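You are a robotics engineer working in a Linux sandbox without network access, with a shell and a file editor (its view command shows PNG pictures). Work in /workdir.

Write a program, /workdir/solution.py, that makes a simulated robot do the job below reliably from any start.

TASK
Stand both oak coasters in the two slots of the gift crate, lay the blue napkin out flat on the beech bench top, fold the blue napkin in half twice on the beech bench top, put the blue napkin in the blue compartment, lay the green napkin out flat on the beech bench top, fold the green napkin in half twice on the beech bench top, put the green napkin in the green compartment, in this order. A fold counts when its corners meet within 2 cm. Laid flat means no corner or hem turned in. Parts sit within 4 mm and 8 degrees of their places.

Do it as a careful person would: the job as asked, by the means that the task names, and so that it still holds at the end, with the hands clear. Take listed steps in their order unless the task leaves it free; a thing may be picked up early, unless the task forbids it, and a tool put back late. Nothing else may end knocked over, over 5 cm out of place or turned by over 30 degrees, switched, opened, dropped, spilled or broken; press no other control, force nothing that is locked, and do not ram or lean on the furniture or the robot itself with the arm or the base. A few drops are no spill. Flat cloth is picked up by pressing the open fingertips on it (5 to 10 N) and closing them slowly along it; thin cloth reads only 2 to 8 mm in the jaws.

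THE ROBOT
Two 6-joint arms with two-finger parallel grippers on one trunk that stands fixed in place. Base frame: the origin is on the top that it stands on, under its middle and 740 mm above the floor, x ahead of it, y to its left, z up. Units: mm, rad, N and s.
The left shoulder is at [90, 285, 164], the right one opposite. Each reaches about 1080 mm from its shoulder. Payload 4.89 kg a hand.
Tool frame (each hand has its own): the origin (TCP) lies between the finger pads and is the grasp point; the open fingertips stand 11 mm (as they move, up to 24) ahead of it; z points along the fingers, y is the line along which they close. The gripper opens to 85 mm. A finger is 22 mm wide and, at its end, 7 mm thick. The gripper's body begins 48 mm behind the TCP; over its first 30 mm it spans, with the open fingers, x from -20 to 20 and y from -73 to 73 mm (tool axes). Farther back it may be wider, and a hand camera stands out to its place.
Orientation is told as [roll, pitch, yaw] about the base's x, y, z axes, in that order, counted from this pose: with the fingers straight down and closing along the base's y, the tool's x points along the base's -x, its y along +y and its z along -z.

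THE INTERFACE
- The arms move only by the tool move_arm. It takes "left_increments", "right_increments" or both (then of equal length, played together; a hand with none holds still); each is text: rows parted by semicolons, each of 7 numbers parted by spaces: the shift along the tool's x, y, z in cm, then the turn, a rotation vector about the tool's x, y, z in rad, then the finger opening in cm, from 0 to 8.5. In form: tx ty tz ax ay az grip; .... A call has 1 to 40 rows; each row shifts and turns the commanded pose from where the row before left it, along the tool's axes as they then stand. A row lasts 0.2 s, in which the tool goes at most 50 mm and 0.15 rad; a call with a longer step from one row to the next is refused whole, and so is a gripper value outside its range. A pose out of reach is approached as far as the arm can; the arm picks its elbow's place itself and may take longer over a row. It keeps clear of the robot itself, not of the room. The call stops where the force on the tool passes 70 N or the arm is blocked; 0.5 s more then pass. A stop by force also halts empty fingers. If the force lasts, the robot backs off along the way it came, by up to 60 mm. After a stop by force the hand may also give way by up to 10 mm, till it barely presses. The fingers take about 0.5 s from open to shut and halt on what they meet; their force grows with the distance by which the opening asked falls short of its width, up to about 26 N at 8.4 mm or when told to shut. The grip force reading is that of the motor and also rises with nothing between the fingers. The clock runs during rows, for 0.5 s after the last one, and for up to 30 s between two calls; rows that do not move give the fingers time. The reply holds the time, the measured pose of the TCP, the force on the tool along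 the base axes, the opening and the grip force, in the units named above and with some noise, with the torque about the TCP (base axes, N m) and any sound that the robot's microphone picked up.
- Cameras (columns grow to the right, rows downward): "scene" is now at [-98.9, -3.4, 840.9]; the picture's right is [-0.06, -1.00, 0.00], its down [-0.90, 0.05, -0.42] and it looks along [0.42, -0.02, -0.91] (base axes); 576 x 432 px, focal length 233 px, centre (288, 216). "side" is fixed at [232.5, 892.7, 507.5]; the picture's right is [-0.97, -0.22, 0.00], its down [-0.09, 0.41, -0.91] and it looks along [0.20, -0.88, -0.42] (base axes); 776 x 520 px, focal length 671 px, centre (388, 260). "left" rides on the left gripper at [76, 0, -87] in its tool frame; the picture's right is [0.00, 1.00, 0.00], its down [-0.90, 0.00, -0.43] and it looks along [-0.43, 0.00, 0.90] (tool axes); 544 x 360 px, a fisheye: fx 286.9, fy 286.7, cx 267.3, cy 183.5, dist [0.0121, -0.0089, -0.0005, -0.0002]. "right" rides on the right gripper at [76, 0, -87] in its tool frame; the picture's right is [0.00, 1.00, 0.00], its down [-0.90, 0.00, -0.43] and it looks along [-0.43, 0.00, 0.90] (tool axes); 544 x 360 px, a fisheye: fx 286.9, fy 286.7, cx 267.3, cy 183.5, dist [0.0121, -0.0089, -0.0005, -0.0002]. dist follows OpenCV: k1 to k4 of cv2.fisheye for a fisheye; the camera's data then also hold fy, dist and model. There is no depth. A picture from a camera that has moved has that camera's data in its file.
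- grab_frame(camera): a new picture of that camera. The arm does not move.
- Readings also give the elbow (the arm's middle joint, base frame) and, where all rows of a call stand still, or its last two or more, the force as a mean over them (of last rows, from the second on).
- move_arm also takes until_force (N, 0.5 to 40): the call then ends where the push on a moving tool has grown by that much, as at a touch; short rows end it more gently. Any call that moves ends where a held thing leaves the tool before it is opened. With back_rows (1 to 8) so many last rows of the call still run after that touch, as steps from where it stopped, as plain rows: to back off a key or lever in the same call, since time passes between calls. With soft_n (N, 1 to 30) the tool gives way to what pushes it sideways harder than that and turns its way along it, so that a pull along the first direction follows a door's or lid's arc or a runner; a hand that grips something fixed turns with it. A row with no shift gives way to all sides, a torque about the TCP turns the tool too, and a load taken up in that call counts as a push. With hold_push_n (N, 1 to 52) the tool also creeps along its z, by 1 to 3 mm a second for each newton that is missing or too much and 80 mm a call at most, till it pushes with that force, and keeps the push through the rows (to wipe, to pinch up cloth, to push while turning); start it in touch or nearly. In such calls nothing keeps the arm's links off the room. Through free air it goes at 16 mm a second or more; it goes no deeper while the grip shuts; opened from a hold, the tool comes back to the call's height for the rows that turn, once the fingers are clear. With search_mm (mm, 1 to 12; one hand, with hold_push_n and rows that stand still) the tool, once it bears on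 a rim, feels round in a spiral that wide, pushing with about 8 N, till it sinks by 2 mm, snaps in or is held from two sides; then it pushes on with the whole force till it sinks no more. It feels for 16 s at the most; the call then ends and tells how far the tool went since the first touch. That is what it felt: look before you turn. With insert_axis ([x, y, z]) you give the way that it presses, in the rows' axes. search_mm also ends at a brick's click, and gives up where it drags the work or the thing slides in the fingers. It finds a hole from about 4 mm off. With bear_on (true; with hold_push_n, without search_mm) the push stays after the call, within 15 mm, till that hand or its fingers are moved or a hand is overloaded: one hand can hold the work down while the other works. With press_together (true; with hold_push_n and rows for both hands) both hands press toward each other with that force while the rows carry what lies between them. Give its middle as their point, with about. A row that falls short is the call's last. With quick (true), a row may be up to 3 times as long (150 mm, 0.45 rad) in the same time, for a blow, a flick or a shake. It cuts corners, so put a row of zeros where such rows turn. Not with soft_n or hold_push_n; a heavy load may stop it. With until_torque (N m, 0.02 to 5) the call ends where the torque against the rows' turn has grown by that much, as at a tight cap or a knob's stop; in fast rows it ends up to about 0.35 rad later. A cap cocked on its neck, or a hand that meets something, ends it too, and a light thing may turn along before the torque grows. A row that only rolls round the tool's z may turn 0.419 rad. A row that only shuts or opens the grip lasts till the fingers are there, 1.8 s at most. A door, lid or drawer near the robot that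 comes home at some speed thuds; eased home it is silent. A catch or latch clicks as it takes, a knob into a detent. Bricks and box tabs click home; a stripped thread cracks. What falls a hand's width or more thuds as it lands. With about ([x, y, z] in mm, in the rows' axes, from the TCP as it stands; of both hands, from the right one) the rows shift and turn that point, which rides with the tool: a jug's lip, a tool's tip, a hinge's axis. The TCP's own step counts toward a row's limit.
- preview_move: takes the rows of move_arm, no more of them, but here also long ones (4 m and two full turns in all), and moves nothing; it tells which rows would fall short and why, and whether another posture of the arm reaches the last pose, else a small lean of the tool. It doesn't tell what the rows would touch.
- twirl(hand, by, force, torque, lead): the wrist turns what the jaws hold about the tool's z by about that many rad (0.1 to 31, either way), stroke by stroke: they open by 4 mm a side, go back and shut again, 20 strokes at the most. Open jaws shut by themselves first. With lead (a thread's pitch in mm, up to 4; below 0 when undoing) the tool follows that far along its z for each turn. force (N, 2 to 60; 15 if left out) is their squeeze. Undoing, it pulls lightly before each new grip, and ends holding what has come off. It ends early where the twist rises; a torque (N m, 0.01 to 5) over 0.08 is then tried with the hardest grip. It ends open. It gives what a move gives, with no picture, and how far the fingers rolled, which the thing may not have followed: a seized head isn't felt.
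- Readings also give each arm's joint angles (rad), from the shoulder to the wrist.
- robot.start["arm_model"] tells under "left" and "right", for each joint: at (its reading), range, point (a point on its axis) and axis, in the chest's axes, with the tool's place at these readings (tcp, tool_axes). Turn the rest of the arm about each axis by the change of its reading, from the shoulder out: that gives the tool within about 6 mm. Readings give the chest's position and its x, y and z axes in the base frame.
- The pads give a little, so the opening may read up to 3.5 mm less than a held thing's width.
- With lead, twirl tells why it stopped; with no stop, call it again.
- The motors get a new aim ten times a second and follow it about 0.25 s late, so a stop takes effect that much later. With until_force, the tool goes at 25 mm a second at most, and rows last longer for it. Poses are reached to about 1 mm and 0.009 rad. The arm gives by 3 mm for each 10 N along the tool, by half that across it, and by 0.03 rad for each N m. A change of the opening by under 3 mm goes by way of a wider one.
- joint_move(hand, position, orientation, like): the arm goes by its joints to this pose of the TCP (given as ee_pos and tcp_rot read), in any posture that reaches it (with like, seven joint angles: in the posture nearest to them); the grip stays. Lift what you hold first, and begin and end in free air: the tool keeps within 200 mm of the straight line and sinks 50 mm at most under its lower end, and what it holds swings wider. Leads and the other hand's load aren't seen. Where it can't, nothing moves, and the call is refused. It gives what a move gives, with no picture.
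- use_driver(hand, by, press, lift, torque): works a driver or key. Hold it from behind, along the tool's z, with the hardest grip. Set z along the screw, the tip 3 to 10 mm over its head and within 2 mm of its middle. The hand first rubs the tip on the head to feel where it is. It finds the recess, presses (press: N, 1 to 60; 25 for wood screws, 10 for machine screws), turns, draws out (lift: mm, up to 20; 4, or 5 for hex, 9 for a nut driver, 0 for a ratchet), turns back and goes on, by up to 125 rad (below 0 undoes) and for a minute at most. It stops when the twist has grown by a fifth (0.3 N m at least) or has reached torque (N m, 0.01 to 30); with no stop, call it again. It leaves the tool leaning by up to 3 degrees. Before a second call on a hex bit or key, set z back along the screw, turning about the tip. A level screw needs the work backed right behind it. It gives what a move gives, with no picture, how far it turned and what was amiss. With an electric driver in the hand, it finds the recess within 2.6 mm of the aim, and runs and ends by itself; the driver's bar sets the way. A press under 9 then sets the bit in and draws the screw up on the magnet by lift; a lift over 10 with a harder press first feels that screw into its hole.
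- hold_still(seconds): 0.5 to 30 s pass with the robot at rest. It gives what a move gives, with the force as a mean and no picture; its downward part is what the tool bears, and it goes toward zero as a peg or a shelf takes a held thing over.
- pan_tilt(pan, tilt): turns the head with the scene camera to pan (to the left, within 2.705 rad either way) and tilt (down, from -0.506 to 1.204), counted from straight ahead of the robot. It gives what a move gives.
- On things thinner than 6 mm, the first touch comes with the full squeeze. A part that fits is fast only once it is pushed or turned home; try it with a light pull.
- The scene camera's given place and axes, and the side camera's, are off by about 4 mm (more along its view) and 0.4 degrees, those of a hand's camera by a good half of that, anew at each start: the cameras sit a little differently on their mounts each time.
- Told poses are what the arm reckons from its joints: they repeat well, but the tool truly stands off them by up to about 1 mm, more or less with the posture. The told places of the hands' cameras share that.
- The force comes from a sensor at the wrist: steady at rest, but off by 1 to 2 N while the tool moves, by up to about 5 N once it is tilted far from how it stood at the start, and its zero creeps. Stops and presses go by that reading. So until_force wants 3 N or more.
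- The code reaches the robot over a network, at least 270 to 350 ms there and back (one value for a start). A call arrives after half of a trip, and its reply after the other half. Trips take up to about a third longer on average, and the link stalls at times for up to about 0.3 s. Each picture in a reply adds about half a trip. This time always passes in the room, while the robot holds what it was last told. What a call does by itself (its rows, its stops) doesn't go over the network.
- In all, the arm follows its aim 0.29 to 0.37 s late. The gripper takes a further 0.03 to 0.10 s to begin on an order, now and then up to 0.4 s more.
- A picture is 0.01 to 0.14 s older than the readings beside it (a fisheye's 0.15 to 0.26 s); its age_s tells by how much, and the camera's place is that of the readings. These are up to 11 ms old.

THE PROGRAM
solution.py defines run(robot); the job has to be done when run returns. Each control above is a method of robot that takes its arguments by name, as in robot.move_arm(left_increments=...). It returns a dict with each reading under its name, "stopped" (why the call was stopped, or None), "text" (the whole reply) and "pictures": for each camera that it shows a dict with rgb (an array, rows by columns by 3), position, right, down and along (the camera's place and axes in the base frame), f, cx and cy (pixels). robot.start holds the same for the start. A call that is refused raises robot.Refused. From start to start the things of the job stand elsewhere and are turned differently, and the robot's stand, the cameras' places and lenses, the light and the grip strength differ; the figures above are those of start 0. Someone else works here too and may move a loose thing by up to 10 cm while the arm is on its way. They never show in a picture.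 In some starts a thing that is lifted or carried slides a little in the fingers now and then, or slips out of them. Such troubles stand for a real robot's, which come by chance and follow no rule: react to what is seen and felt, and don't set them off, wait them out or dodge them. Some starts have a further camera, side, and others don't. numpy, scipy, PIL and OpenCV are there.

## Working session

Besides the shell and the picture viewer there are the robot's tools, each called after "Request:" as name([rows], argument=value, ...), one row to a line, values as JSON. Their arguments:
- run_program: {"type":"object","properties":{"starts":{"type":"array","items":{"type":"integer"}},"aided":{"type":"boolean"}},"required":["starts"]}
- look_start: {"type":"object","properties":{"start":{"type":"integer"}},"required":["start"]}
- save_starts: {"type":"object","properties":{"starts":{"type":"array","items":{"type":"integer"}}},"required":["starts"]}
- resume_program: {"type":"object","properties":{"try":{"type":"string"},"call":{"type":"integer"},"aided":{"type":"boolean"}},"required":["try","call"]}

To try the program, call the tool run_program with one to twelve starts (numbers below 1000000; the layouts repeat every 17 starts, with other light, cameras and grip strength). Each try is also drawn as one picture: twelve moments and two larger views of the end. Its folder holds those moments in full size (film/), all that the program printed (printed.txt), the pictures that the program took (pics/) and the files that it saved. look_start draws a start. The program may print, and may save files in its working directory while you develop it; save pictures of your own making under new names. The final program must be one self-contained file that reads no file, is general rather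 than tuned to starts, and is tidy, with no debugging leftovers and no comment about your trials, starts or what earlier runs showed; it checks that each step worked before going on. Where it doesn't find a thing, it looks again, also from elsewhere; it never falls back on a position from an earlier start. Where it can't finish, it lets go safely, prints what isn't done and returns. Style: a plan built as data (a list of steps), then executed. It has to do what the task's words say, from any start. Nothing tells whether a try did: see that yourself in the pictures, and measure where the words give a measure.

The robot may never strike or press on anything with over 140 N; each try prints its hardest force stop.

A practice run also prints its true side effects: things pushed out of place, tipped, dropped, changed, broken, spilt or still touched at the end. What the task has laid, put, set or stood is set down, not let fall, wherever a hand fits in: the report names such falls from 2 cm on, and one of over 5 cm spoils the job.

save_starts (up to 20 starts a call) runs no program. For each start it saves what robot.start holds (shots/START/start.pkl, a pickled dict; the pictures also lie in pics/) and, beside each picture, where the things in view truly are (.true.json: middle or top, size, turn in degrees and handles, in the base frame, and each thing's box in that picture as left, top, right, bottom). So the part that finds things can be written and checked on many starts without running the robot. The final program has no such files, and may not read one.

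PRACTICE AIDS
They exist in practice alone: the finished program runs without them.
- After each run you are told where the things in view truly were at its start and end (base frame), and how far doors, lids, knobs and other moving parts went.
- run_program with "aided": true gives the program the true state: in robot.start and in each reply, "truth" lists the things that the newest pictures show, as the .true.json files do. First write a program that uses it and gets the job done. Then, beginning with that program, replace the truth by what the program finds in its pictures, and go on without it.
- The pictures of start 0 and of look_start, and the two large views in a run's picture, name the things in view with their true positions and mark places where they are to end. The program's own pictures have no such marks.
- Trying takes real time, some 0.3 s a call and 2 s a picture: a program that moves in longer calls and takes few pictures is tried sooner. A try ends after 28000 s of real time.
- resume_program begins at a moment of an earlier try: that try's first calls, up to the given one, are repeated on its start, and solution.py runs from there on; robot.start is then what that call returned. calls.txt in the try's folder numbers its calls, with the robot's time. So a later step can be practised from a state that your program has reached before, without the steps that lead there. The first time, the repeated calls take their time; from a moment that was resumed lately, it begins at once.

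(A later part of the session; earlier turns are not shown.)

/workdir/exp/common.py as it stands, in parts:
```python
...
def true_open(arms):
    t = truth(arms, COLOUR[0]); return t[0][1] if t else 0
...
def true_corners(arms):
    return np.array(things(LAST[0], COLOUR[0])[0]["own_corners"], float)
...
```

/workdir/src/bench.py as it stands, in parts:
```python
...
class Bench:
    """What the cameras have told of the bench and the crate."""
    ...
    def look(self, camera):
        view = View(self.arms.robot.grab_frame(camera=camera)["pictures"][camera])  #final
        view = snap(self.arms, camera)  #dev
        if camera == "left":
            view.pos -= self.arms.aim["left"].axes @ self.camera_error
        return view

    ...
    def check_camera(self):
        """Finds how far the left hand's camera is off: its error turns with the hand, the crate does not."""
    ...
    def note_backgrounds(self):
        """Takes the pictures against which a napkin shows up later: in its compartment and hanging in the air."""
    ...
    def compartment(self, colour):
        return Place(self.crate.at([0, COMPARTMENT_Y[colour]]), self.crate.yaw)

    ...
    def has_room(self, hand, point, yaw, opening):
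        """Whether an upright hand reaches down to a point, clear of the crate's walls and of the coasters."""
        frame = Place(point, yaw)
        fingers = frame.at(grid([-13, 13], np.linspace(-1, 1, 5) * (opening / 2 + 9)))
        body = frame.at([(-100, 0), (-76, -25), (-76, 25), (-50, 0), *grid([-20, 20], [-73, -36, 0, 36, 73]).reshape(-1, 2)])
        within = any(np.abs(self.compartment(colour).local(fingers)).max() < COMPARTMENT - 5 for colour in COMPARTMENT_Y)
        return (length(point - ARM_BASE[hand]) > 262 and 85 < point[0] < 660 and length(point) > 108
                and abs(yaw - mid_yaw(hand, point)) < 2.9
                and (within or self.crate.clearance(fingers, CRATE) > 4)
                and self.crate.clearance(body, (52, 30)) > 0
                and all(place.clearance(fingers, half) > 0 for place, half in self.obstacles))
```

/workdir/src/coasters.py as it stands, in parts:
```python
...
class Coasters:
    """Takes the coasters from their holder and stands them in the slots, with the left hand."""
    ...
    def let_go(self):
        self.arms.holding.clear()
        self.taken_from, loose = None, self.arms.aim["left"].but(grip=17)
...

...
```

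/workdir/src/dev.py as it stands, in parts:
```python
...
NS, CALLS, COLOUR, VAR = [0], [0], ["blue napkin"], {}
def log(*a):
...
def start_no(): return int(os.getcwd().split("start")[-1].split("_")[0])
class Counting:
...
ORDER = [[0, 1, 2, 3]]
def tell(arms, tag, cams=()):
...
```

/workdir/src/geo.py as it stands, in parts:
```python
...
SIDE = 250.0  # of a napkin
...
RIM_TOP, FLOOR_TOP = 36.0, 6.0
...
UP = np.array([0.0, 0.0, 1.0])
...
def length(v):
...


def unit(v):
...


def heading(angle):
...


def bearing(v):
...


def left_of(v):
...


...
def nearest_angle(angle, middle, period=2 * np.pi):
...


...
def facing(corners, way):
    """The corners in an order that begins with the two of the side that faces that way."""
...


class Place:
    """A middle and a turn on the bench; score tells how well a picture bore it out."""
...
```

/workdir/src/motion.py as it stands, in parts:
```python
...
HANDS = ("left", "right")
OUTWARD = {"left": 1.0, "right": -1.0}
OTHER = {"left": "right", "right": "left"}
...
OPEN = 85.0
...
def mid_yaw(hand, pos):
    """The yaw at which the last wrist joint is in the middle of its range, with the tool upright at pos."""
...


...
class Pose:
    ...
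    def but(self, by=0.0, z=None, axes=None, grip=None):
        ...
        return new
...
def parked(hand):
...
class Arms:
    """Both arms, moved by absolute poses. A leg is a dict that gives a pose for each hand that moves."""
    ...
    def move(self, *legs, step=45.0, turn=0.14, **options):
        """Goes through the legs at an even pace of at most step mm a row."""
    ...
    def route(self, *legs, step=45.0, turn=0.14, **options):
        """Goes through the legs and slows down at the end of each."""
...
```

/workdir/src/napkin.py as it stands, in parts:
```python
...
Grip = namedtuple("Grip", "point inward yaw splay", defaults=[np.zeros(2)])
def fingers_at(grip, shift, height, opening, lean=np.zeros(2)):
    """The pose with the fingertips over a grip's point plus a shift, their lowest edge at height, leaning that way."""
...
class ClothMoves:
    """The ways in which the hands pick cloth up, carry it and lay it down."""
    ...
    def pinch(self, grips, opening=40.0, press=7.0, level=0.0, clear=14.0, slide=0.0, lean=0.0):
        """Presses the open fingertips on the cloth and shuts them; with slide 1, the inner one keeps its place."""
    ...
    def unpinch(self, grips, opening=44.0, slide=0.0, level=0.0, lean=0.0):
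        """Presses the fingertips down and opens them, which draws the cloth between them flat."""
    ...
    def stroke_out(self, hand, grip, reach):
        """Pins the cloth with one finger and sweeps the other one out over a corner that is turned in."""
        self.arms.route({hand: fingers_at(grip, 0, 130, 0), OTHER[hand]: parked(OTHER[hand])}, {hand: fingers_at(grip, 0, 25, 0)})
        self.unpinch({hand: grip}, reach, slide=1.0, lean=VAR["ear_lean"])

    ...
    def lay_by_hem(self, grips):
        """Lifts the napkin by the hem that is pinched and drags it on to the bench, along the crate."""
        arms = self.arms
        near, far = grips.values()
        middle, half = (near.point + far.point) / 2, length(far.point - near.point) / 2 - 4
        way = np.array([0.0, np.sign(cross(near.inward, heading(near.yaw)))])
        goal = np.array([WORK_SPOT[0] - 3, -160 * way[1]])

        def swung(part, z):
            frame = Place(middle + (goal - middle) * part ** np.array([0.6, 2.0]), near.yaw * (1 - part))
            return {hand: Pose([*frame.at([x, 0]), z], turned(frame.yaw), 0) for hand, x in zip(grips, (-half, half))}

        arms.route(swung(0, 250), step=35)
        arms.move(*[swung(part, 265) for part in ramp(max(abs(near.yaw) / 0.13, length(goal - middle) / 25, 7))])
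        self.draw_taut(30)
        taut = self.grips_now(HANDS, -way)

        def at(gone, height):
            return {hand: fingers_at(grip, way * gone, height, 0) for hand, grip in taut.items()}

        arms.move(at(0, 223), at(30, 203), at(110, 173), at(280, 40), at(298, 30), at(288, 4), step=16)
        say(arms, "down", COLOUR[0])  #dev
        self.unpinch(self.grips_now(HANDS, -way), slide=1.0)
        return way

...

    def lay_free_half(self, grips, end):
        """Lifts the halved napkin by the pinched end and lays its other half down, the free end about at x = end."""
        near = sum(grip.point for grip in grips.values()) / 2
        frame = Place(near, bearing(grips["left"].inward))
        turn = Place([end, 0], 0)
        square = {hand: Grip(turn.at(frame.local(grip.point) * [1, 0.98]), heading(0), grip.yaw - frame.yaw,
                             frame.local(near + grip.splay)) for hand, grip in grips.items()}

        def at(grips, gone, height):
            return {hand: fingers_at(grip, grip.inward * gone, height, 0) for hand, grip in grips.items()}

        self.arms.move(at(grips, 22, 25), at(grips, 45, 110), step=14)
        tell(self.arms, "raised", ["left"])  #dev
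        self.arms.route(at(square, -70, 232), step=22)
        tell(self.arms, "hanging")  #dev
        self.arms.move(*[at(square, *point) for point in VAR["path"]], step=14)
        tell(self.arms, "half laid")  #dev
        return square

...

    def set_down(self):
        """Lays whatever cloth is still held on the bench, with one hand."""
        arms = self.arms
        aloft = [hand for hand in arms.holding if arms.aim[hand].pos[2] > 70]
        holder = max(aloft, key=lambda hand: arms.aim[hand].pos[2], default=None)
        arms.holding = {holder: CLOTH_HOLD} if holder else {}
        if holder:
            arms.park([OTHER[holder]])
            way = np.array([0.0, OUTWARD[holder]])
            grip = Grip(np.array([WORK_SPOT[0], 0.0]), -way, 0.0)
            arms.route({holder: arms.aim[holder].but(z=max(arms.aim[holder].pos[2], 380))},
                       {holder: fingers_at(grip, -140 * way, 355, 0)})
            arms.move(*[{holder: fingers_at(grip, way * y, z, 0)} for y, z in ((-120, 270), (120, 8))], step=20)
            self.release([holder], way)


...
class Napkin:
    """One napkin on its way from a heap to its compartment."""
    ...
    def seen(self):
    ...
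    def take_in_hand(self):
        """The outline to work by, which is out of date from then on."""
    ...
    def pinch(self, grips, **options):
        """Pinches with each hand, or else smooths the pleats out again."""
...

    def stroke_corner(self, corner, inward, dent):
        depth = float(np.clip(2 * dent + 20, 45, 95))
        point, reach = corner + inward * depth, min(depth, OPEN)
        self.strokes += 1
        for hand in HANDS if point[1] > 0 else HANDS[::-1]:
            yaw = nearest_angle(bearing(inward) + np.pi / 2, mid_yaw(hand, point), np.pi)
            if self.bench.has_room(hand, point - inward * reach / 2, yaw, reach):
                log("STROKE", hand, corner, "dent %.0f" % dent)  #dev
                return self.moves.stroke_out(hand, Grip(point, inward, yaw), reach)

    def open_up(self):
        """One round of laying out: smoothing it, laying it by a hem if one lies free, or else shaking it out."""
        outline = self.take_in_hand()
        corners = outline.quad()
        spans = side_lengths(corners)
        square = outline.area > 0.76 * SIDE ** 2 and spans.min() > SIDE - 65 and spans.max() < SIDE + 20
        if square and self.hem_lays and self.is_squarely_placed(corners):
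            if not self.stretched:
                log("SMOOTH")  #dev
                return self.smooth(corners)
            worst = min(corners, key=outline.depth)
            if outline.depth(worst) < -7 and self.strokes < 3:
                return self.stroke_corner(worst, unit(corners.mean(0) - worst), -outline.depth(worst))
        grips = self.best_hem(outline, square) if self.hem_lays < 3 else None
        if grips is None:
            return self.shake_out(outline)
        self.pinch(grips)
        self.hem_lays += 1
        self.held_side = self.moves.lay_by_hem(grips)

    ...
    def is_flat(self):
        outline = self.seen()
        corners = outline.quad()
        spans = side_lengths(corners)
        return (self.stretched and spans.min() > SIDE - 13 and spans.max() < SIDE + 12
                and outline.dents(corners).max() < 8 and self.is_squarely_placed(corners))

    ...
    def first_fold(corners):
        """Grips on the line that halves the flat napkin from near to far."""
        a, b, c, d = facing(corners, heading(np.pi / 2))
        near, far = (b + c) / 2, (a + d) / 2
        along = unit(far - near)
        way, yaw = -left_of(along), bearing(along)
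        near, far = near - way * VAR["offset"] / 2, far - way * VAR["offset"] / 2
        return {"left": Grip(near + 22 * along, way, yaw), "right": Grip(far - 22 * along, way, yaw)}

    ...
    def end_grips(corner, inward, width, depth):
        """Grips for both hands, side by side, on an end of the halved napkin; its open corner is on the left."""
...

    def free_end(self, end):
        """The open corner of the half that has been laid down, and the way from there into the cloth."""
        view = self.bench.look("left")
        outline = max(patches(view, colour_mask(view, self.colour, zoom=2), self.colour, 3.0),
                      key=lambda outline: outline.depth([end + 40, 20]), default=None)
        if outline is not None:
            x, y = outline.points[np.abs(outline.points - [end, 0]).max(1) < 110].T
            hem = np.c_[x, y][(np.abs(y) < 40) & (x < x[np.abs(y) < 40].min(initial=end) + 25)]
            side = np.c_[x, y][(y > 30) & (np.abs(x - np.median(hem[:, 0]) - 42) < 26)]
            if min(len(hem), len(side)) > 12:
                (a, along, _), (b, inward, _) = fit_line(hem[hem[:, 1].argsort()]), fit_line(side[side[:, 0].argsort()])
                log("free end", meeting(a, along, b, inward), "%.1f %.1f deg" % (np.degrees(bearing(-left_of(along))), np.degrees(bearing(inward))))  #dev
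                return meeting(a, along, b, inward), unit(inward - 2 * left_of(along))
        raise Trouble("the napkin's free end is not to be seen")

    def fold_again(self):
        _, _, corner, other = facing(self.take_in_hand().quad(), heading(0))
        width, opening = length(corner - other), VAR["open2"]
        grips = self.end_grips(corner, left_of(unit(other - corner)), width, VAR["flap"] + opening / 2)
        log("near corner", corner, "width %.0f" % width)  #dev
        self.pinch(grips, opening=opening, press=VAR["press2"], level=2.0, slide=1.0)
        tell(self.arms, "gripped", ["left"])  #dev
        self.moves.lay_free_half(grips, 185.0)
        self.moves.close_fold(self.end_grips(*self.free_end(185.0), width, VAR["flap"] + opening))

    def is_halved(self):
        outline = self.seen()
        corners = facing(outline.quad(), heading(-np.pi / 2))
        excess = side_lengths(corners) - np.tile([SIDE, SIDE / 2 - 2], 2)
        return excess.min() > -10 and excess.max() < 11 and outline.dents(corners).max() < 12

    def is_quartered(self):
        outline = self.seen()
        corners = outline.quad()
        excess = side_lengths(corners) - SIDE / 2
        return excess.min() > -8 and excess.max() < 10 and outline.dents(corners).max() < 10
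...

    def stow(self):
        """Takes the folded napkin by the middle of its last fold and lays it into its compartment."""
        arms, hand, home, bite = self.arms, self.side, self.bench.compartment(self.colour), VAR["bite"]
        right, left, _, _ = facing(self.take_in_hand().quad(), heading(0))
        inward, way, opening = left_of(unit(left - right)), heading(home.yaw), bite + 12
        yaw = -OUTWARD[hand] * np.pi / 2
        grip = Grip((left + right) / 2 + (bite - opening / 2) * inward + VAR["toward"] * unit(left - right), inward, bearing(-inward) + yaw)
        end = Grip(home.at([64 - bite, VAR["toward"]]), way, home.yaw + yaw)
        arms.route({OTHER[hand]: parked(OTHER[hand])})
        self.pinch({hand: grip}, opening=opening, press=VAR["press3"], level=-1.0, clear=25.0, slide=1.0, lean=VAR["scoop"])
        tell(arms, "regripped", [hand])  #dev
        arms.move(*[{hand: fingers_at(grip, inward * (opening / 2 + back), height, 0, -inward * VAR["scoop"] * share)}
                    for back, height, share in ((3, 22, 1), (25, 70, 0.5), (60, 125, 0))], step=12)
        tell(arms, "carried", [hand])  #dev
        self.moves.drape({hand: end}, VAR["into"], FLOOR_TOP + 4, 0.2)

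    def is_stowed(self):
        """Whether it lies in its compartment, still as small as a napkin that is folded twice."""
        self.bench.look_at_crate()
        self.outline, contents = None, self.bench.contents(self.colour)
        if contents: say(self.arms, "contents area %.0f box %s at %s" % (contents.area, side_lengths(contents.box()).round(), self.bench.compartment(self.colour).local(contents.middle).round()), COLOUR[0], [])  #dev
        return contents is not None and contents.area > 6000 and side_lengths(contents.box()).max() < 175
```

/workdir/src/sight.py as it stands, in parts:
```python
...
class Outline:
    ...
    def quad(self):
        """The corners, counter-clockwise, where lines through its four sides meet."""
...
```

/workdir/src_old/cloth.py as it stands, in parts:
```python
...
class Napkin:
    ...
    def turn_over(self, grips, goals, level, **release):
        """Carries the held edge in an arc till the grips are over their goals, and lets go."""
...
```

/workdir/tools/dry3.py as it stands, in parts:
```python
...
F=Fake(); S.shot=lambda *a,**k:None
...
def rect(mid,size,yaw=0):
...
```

```bash
cd /workdir; for s in 72 73 74 75 76 77 78 79 80 81 82 83; do awk '/^T flat/{f=0} /^VAR/{f=1} f' runs/041_start$s/log.txt | grep -E "^seen" | tail -2 | sed -E "s/^seen/$s/; s/ t [0-9.]+ +TRUE \[\(/ /; s/, /,/g" | cut -c1-210; done; sed -n 1,168p src/geo.py | grep -nE "^(def|class|    def|[A-Z_]+ =)"; grep -nE "^(def|class|    def|[A-Z_, ]+ =)" src/sight.py
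```

```text
72 area 0.93 quad [[95,-57],[345,-67],[345,169],[101,177]] sides [249. 236. 244. 234.] dents [5. 5. 3. 2.] [[90,-57,6],[109,195,7],[350,174,1],[344,-68,1]],0.94,15.0)]
72 area 0.95 quad [[92,-40],[330,-72],[345,180],[103,200]] sides [240. 252. 243. 241.] dents [5. 5. 2. 2.] [[84,-37,5],[102,208,5],[350,181,1],[334,-70,1]],0.96,7.0)]
73 area 0.94 quad [[97,189],[108,-59],[355,-53],[343,178]] sides [248. 247. 232. 246.] dents [3. 8. 8. 3.] [[105,-59,1],[98,192,1],[355,181,1],[349,-52,1]],0.94,15.0)]
73 area 0.97 quad [[108,-52],[350,-63],[349,191],[100,191]] sides [242. 253. 249. 243.] dents [4. 4. 3. 2.] [[104,-55,1],[100,193,1],[355,191,1],[350,-63,1]],0.97,9.0)]
74 area 0.95 quad [[100,185],[102,-64],[342,-53],[350,184]] sides [249. 241. 237. 251.] dents [2. 2. 6. 6.] [[345,-60,4],[95,-68,1],[95,186,4],[348,185,1]],0.96,7.0)]
74 area 0.96 quad [[103,-59],[339,-59],[347,188],[100,189]] sides [236. 247. 247. 248.] dents [2. 5. 5. 2.] [[343,-67,6],[95,-63,1],[95,190,4],[350,186,1]],0.96,7.0)]
75 area 0.90 quad [[92,-184],[343,-196],[382,10],[135,50]] sides [252. 209. 251. 238.] dents [8. 4. 4. 8.] [[94,-185,1],[138,60,4],[384,9,1],[349,-200,1]],0.89,22.0)]
75 area 0.94 quad [[101,-171],[338,-237],[382,5],[148,61]] sides [246. 246. 241. 237.] dents [4. 6. 6. 4.] [[95,-169,1],[147,67,1],[385,0,1],[338,-240,1]],0.93,9.0)]
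76 area 0.96 quad [[94,-49],[346,-61],[351,183],[109,192]] sides [252. 244. 243. 242.] dents [6. 6. 2. 4.] [[94,-51,6],[99,193,1],[354,186,2],[341,-51,18]],0.96,18.0)]
76 area 1.00 quad [[96,-50],[344,-66],[352,188],[104,197]] sides [249. 254. 248. 247.] dents [2. 2. 2. 2.] [[94,-54,5],[100,199,1],[356,189,1],[344,-64,10]],0.99,10.0)]
77 area 1.02 quad [[99,-53],[348,-66],[358,192],[103,195]] sides [249. 258. 255. 249.] dents [9. 6. 3. 9.] [[106,-39,12],[104,195,1],[359,190,1],[349,-64,1]],0.97,12.0)]
77 area 1.03 quad [[74,-74],[328,-81],[340,171],[86,178]] sides [254. 253. 254. 253.] dents [4. 4. 3. 4.] [[79,-66,13],[85,178,1],[341,171,1],[328,-82,1]],0.99,13.0)]
78 area 0.99 quad [[119,-166],[368,-175],[387,76],[138,81]] sides [249. 251. 249. 248.] dents [ 6. 11. 11.  4.] [[367,-165,2],[121,-171,1],[132,78,1],[380,67,7]],0.96,13.0)]
78 area 0.98 quad [[97,148],[132,-92],[381,-59],[346,190]] sides [243. 250. 252. 253.] dents [14. 10. 10. 14.] [[142,-91,2],[111,149,1],[347,191,1],[375,-55,7]],0.96,16.0)]
79 area 0.94 quad [[103,-55],[336,-67],[348,180],[101,188]] sides [234. 247. 247. 244.] dents [7. 7. 3. 4.] [[101,194,1],[354,187,8],[345,-61,1],[98,-51,10]],0.95,13.0)]
79 area 0.95 quad [[121,-77],[358,-88],[363,157],[116,168]] sides [238. 245. 247. 245.] dents [3. 3. 4. 4.] [[116,174,1],[370,166,9],[367,-86,1],[117,-74,10]],0.95,13.0)]
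80 area 0.90 quad [[95,34],[100,-180],[352,-179],[338,57]] sides [215. 252. 237. 245.] dents [4. 6. 9. 9.] [[90,34,2],[104,-188,1],[350,-185,1],[337,50,5]],0.87,21.0)]
80 area 0.96 quad [[102,47],[101,-195],[347,-191],[339,66]] sides [241. 247. 257. 238.] dents [5. 5. 5. 5.] [[95,41,3],[99,-197,1],[350,-187,1],[341,66,4]],0.93,10.0)]
81 area 0.85 quad [[85,47],[99,-177],[345,-148],[336,56]] sides [225. 247. 204. 251.] dents [7. 7. 4. 3.] [[82,49,6],[339,59,1],[353,-152,1],[104,-176,3]],0.85,15.0)]
81 area 0.97 quad [[89,57],[101,-185],[348,-175],[333,76]] sides [242. 248. 251. 245.] dents [3. 4. 4. 3.] [[86,55,5],[340,79,1],[353,-172,4],[102,-186,1]],0.97,8.0)]
82 area 0.93 quad [[98,42],[101,-189],[351,-181],[342,56]] sides [231. 250. 237. 245.] dents [1. 3. 8. 8.] [[353,-185,1],[100,-193,3],[93,43,1],[347,48,4]],0.93,12.0)]
82 area 0.98 quad [[99,50],[101,-197],[350,-186],[341,65]] sides [247. 249. 252. 243.] dents [3. 2. 5. 5.] [[354,-191,1],[100,-200,4],[93,49,1],[347,61,1]],0.98,6.0)]
83 area 0.87 quad [[99,39],[113,-213],[348,-138],[334,68]] sides [252. 247. 206. 236.] dents [9. 9. 0. 5.] [[92,35,2],[115,-208,1],[350,-117,2],[338,77,1]],0.87,17.0)]
83 area 0.95 quad [[103,-59],[345,-53],[354,186],[106,186]] sides [243. 240. 248. 245.] dents [6. 6. 5. 5.] [[103,190,6],[98,-56,1],[353,-48,1],[355,188,1]],0.94,10.0)]
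14:SIDE = 250.0  # of a napkin
15:CRATE = np.array([90.0, 198.0])  # half its length and width
16:COMPARTMENT = 84.0  # half its side
17:COMPARTMENT_Y = {"green": 108.0, "blue": -108.0}
18:SLOT_Y = 12.25
20:COASTER_TOP = 98.0  # as it stands in its holder
21:WORK_SPOT = np.array([230.0, 0.0])  # the stretch of bench before the crate that both hands reach
22:UP = np.array([0.0, 0.0, 1.0])
25:class Trouble(Exception):
31:def length(v):
35:def unit(v):
39:def heading(angle):
43:def bearing(v):
47:def left_of(v):
51:def cross(a, b):
55:def nearest_angle(angle, middle, period=2 * np.pi):
59:def spin(angle):
63:def degrees_within(most, step):
67:def grid(*marks):
71:def meeting(a, u, b, v):
76:def fit_line(points):
83:def sides(corners):
87:def side_lengths(corners):
91:def facing(corners, way):
96:class Place:
99:    def __init__(self, middle, yaw, score=0.0):
103:    def at(self, points):
106:    def local(self, points):
109:    def clearance(self, points, half):
114:class View:
117:    def __init__(self, picture):
126:    def bend(self, theta):
130:    def project(self, points):
139:    def rays(self, pixels):
152:    def on_level(self, pixels, z):
157:    def pixels(self, points, z):
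160:    def sample(self, image, points, z):
164:    def blank(self, image, place, half, levels, zoom=1):
4:def log_colours(view):
12:def colour_mask(view, colour, zoom=1):
23:def contours_of(mask):
32:class Outline:
35:    def __init__(self, points):
49:    def stretch(self, first, last):
53:    def depth(self, point):
57:    def box(self):
62:    def quad(self):
76:    def dents(self, corners):
80:    def corners(self):
97:    def hems(self):
110:def patches(view, mask, colour, z):
121:def silhouette(view, backdrop, colour):
136:def carve(shots):
154:def mirrored(*boxes):
159:FLOOR_PATTERN = [box for colour, own in (("green", np.array([1, 0])), ("blue", np.array([0, 1]))) for box in (
161:BLOCK_PATTERN = mirrored((65.5, SLOT_Y, 37, 11.7, 1 / 1200), (65.5, SLOT_Y, 47, 21.7, -1 / 2830),
163:EDGE_PATTERN = [(-2.5, 0, 86, 10, 1.6 / 860), (-2.5, 0, 98, 22, -0.6 / 860)]  # its far chamfer is out of sight
166:def draw_pattern(boxes, half, cell):
177:def peak(values, index):
185:def match(view, image, boxes, z, guess, reach, turns, cell):
204:def spot_crate(view, guess, reach, turns):
210:def measure_crate(view, guess):
217:def find_edge(view, likeness, guess, reach, turns):
```

```bash
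cd /workdir; cp src/napkin.py src_old/napkin_041.py
python3 - <<'E'
import re
s=open('/workdir/src/napkin.py').read()
a=s.index('    def lay_free_half('); b=s.index('    def set_down(')
s=s[:a]+'''    def turn_over(self, starts, ends, depth):
        """Carries the pinched end of a napkin over to its other end, lets go and pushes the pleat over."""
        def at(part, height, lean=0.0, gap=0.0, beyond=0.0):
            blend = {hand: Grip(*[a + (b - a) * part for a, b in zip(starts[hand], ends[hand])]) for hand in starts}
            return {hand: fingers_at(grip, grip.inward * beyond, height + VAR["ridge"] * (hand == "right") * part, gap, grip.inward * lean)
                    for hand, grip in blend.items()}

        lean, hover = VAR["lean2"], VAR["hover"]
        self.arms.move(at(0.1, 25), at(0.35, 58), step=12)
        tell(self.arms, "raised", ["left"])  #dev
        self.arms.move(at(0.6, 62, lean / 3), at(0.88, 34, lean), at(1, VAR["land"], lean), step=12)
        tell(self.arms, "landed", ["left"])  #dev
        self.arms.holding.clear()
        self.arms.move(at(1, VAR["land"] + 2, lean, 8), at(1, VAR["land"] + 4, lean, 18), at(1, 42, lean, 18, 4), step=6)
        tell(self.arms, "opened", ["left"])  #dev
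        if hover:
            self.arms.move(*[at(1, height, 0.18, 18, beyond) for beyond, height in
                             ((-34, 42), (-34, hover + 6), (-28, hover), (depth - 16, hover), (depth - 16, 40))], step=9)
        self.arms.route({hand: self.arms.aim[hand].but(z=130) for hand in starts})

    def carry(self, hand, end, level, opening):
        """Takes what a hand has pinched to another place, and draws its pleat flat there."""
        self.arms.move({hand: self.arms.aim[hand].but(by=50 * UP)}, step=12)
        tell(self.arms, "lifted", [hand])  #dev
        self.arms.route({hand: self.arms.aim[hand].but(z=150)}, {hand: fingers_at(end, 0, 126, 0)}, {hand: fingers_at(end, 0, 75, 0)}, step=25)
        tell(self.arms, "carried", [hand])  #dev
        self.arms.move({hand: fingers_at(end, 0, level + 8, 0)}, step=8)
        tell(self.arms, "lowered", [hand])  #dev
        self.unpinch({hand: end}, opening, level=level)

'''+s[b:]
a=s.index('    def free_end('); b=s.index('    def is_halved(')
s=s[:a]+'''    def fold_again(self):
        far_other, far_corner, corner, other = facing(self.take_in_hand().quad(), heading(0))
        width, opening = length(corner - other), VAR["open2"]
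        depth = VAR["flap"] + opening
        inward, back = left_of(unit(other - corner)), left_of(unit(far_other - far_corner))
        log("near corner", corner, "far", far_corner, "width %.0f" % width)  #dev
        self.pinch(self.end_grips(corner, inward, width, depth - opening / 2), opening=opening, press=VAR["press2"], level=2.0, slide=1.0)
        tell(self.arms, "gripped", ["left"])  #dev
        self.moves.turn_over(self.end_grips(corner, inward, width, depth),
                             self.end_grips(far_corner, back, width - 2, VAR["beyond"] - depth), depth)
        self.far_end = far_corner, back, width

    def iron(self):
        corner, way, width = self.far_end
        grips = self.end_grips(corner, way, width, -VAR["sweep"] + 2)
        grips = {hand: grip._replace(inward=-grip.inward) for hand, grip in grips.items()}
        self.arms.route(*[{hand: fingers_at(grip, 0, z, 0) for hand, grip in grips.items()} for z in (130, 30)])
        self.moves.unpinch(grips, VAR["sweep"] - 4, slide=1.0, level=7.0)

'''+s[b:]
a=s.index('    def stow('); b=s.index('    def is_stowed(')
s=s[:a]+'''    def stow(self):
        """Pinches a pleat across the folded napkin and sets it into its compartment."""
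        hand, home, opening = self.side, self.bench.compartment(self.colour), VAR["open3"]
        corners = facing(self.take_in_hand().quad(), heading(0))
        packet = Place(corners.mean(0), bearing(corners[:2].sum(0) - corners[2:].sum(0)))
        yaw = -OUTWARD[hand] * np.pi / 2 * VAR["across"]
        self.arms.route({OTHER[hand]: parked(OTHER[hand])})
        self.pinch({hand: Grip(packet.at(VAR["spot"]), heading(0), packet.yaw + yaw)}, opening=opening, press=VAR["press3"], level=6.0, clear=20.0)
        tell(self.arms, "regripped", [hand])  #dev
        self.moves.carry(hand, Grip(home.at(VAR["spot"]), heading(0), home.yaw + yaw), FLOOR_TOP + 6, min(opening + 4, OPEN))

'''+s[b:]
old=s[s.index('    def stroke_corner('):s.index('    def open_up(')]
new='''    def stroke_corner(self, corner, inward, dent):
        """Tells whether a hand could reach the corner."""
        depth = float(np.clip(2 * dent + 20, 45, 95))
        point, reach = corner + inward * depth, min(depth, OPEN)
        self.strokes += 1
        for hand in HANDS if point[1] > 0 else HANDS[::-1]:
            yaw = nearest_angle(bearing(inward) + np.pi / 2, mid_yaw(hand, point), np.pi)
            if self.bench.has_room(hand, point - inward * reach / 2, yaw, reach):
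                log("STROKE", hand, corner, "dent %.0f" % dent)  #dev
                self.moves.stroke_out(hand, Grip(point, inward, yaw), reach)
                return True
        return False

'''
s=s.replace(old,new)
s=s.replace('''            if outline.depth(worst) < -7 and self.strokes < 3:
                return self.stroke_corner(worst, unit(corners.mean(0) - worst), -outline.depth(worst))
''','''            dent = -outline.depth(worst)
            if dent > 7 and self.strokes < 2 and self.stroke_corner(worst, unit(corners.mean(0) - worst), dent):
                return
''')
s=s.replace('''self.stretched and spans.min() > SIDE - 13 and spans.max() < SIDE + 12
''','''self.stretched and spans.min() > SIDE - 16 and spans.max() < SIDE + 12 and outline.area > 0.94 * SIDE ** 2
''')
s=s.replace('''        near, far = near - way * VAR["offset"] / 2, far - way * VAR["offset"] / 2
''','')
s=s.replace('slide=1.0, lean=VAR["ear_lean"])','slide=1.0)')
open('/workdir/src/napkin.py','w').write(s)
b=open('/workdir/src/bench.py').read()
b=b.replace('''                and abs(yaw - mid_yaw(hand, point)) < 2.9
''','''                and OUTWARD[hand] * point[1] > -25 - 0.8 * point[0] and abs(yaw - mid_yaw(hand, point)) < 2.9
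''')
open('/workdir/src/bench.py','w').write(b)
E
cat > exp/e42.py <<'E'
BASE = dict(shots=True, inset=16, hem_tip=0, side=20, splay=(0.12, 0.22), open2=36.0, flap=7.0, press2=6.0, ridge=2.0, lean2=0.3, hover=11.0, land=12.0, beyond=4.0, sweep=74.0,
            open3=60.0, press3=8.0, across=1, spot=[0, 0])
def order_corners(arms):
    c = true_corners(arms); m = c.mean(0)
    ORDER[0] = sorted(range(4), key=lambda i: (c[i, 0] > m[0], c[i, 1] > m[1]))
def variant(st, colour="blue"):
    k = st % 12; g = int(colour == "green"); VAR.update(BASE)
    VAR.update([dict(inset=26), dict(hem_tip=40)][k % 2])
    VAR.update([dict(), dict(open2=32.0, flap=8.0), dict(open2=36.0, flap=19.0, sweep=85.0), dict(open2=40.0, flap=5.0, hover=0.0)][(k + 2 * g) % 4])
    VAR.update([dict(), dict(across=0), dict(open3=40.0, spot=[12, 12]), dict(open3=80.0), dict(across=0, open3=44.0, spot=[12, 12]), dict(spot=[8, 22])][(k // 2 + 3 * g) % 6])
def run(robot):
    st = start_no(); robot = Counting(robot)
    arms = Arms(robot); bench = Bench(arms); moves = ClothMoves(bench); coasters = Coasters(bench)
    def act(nap, text, f, look=True):
        log("ACT", text, "napkin t", arms.reply["t"], "call", CALLS[0]); ok = True
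        try: f()
        except (Trouble, robot.Refused) as e:
            log("TROUBLE", e); let_go(arms, coasters, moves); ok = False
        nap.outline = None
        if look: nap.seen()
        return ok
    try:
        variant(st); bench.check_camera(); bench.note_backgrounds()
        for colour in ("blue", "green"):
            variant(st, colour)
            log("VAR", colour, {k: v for k, v in VAR.items() if v != BASE[k]})
            nap = Napkin(moves, colour); nap.seen(); t0 = arms.reply["t"]
            while arms.reply["t"] < t0 + 150:
                act(nap, "lay", nap.open_up)
                if nap.is_flat(): log("DONE napkin"); break
            if true_open(arms) < 0.85: break
            order_corners(arms); tell(arms, "flat")
            act(nap, "fold", nap.fold_once); tell(arms, "halved")
            if not 0.42 < true_open(arms) < 0.58: break
            if act(nap, "fold again", nap.fold_again):
                tell(arms, "turned")
                act(nap, "iron", nap.iron); tell(arms, "quartered")
            if not 0.18 < true_open(arms) < 0.36: break
            ok = act(nap, "put", nap.stow, False); nap.is_stowed(); tell(arms, "stowed")
            if not ok: break
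    except Exception: log("CRASH", traceback.format_exc()[-900:]); print("crash")
E
python3 tools/build.py exp/e42.py
cat > tools/cases.py <<'E'
S.tell=lambda *a,**k:None
for colour in ("blue","green"):
    nap=S.Napkin(moves,colour)
    def do(name,o,f):
        look(); t=F.r['t']; nap.outline=o; print('--',colour,name); f(); print('   %.0f s'%(F.r['t']-t))
    if colour=="blue":
        for y in (60,-60):
            for c in rect([228,y],[248,248]).quad(): do('stroke %s'%c.round(),None,lambda: print(nap.stroke_corner(c,S.unit(np.array([228,y])-c),19)))
        do('f2',rect([228,0],[250,123],0.1),nap.fold_again)
        do('iron',None,nap.iron)
    do('stow',rect([290,0],[120,125],0.05),nap.stow)
E
K=0 python3 tools/dry3.py | tr '\n' ' '; K=2 python3 tools/dry3.py -125 | tail -9; sed -n 88,95p src/geo.py; cat tools/dry2.py | head -40
```

```text
built 1550 lines
-- blue stroke [104. 184.] True    15 s -- blue stroke [104. -64.] True    14 s -- blue stroke [352. -64.] True    13 s -- blue stroke [352. 184.] True    12 s -- blue stroke [104.  64.] True    15 s -- blue stroke [ 104. -184.] True    14 s -- blue stroke [ 352. -184.] True    13 s -- blue stroke [352.  64.] True    13 s -- blue f2    25 s -- blue iron    13 s -- blue stow    30 s -- green stow    29 s    13 s
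-- blue f2
   25 s
-- blue iron
   13 s
-- blue stow
   30 s
-- green stow
   28 s
    return np.array([length(b - a) for a, b in sides(corners)])


def facing(corners, way):
    """The corners in an order that begins with the two of the side that faces that way."""
    return np.roll(corners, -int(np.argmax([(a + b) @ way for a, b in sides(corners)])), 0)


import sys,os,glob,json,pickle,inspect,shutil
import numpy as np
from PIL import Image
# dry2.py start run tag=num,num,... : runs solution.run on a fake robot that replays the pictures of a run by caller
st,run=sys.argv[1],sys.argv[2]
order={a.split('=')[0]:a.split('=')[1].split(',') for a in sys.argv[3:]}
d='/tmp/%s_start%s'%(os.environ.get('N','19'),st); shutil.rmtree(d,ignore_errors=True); os.makedirs(d); os.chdir(d)
sys.path.insert(0,'/workdir'); sys.path.insert(0,'/workdir/src_old')
import solution as S, kin
from scipy.spatial.transform import Rotation as R
def load(f):
    d=json.load(open(f[:-4]+'.json')); d['rgb']=np.array(Image.open(f).convert('RGB')); return d
def find(n):
    r,n=n.split(':') if ':' in n else (run,n)
    return glob.glob('/workdir/runs/%s/snaps/%03d_*.png'%(r,int(n)))[0]
class Fake:
    class Refused(Exception): pass
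    def __init__(s):
        s.start=pickle.load(open('/workdir/shots/6/start.pkl','rb')); s.r=dict(s.start); s.held=2.0; s.n={}; s.last=None; s.said=set()
        s.p={h:np.array(s.start[h+'_ee_pos'],float) for h in S.HANDS}; s.R={h:S.turned(0) for h in S.HANDS}
        s.q={h:np.array(s.start[h+'_joint angles'])[kin.J] for h in S.HANDS}
    def move_arm(s,**kw):
        who=[f.function for f in inspect.stack()[1:7] if f.function not in('play','follow','move','route','g')][:1]
        for h in S.HANDS:
            if h+'_increments' not in kw: continue
            rows=np.array([r.split() for r in kw[h+'_increments'].split(';')],float); assert len(rows)<=40
            rng=np.array([kin.M[h]['range'][j] for j in kin.J]); bad=None; k=3 if kw.get('quick') else 1
            for r in rows:
                if np.linalg.norm(r[:3])>5*k or np.linalg.norm(r[3:6])>0.15*k: print('TOO LONG',who,r)
                s.p[h]=s.p[h]+s.R[h]@r[:3]*10; s.R[h]=s.R[h]@R.from_rotvec(r[3:6]).as_matrix()
                s.q[h],e=kin.ik(h,s.p[h],s.R[h],s.q[h]); m=np.minimum(s.q[h]-rng[:,0],rng[:,1]-s.q[h])
                if e>0.01 or m.min()<0: bad=(s.p[h].round().tolist(),round(e,3),int(m.argmin()),round(m.min(),2))
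            if bad: print('REACH',who,h,bad)
            s.r[h+'_ee_pos']=s.p[h].tolist(); s.r[h+'_tcp_rot']=R.from_matrix(s.R[h]@S.FINGERS_DOWN).as_euler('xyz').tolist()
            s.r[h+'_opening']=max(rows[-1,6]*10,s.held)
        s.r['t']+=len(rows)*0.2+0.9; s.r['stopped']=None; s.r['text']=''
        return dict(s.r)
    def hold_still(s,seconds): s.r['t']+=seconds; return dict(s.r)
    def grab_frame(s,camera):
        names=[f.function.replace('_','') for f in inspect.stack()[1:6]]
```

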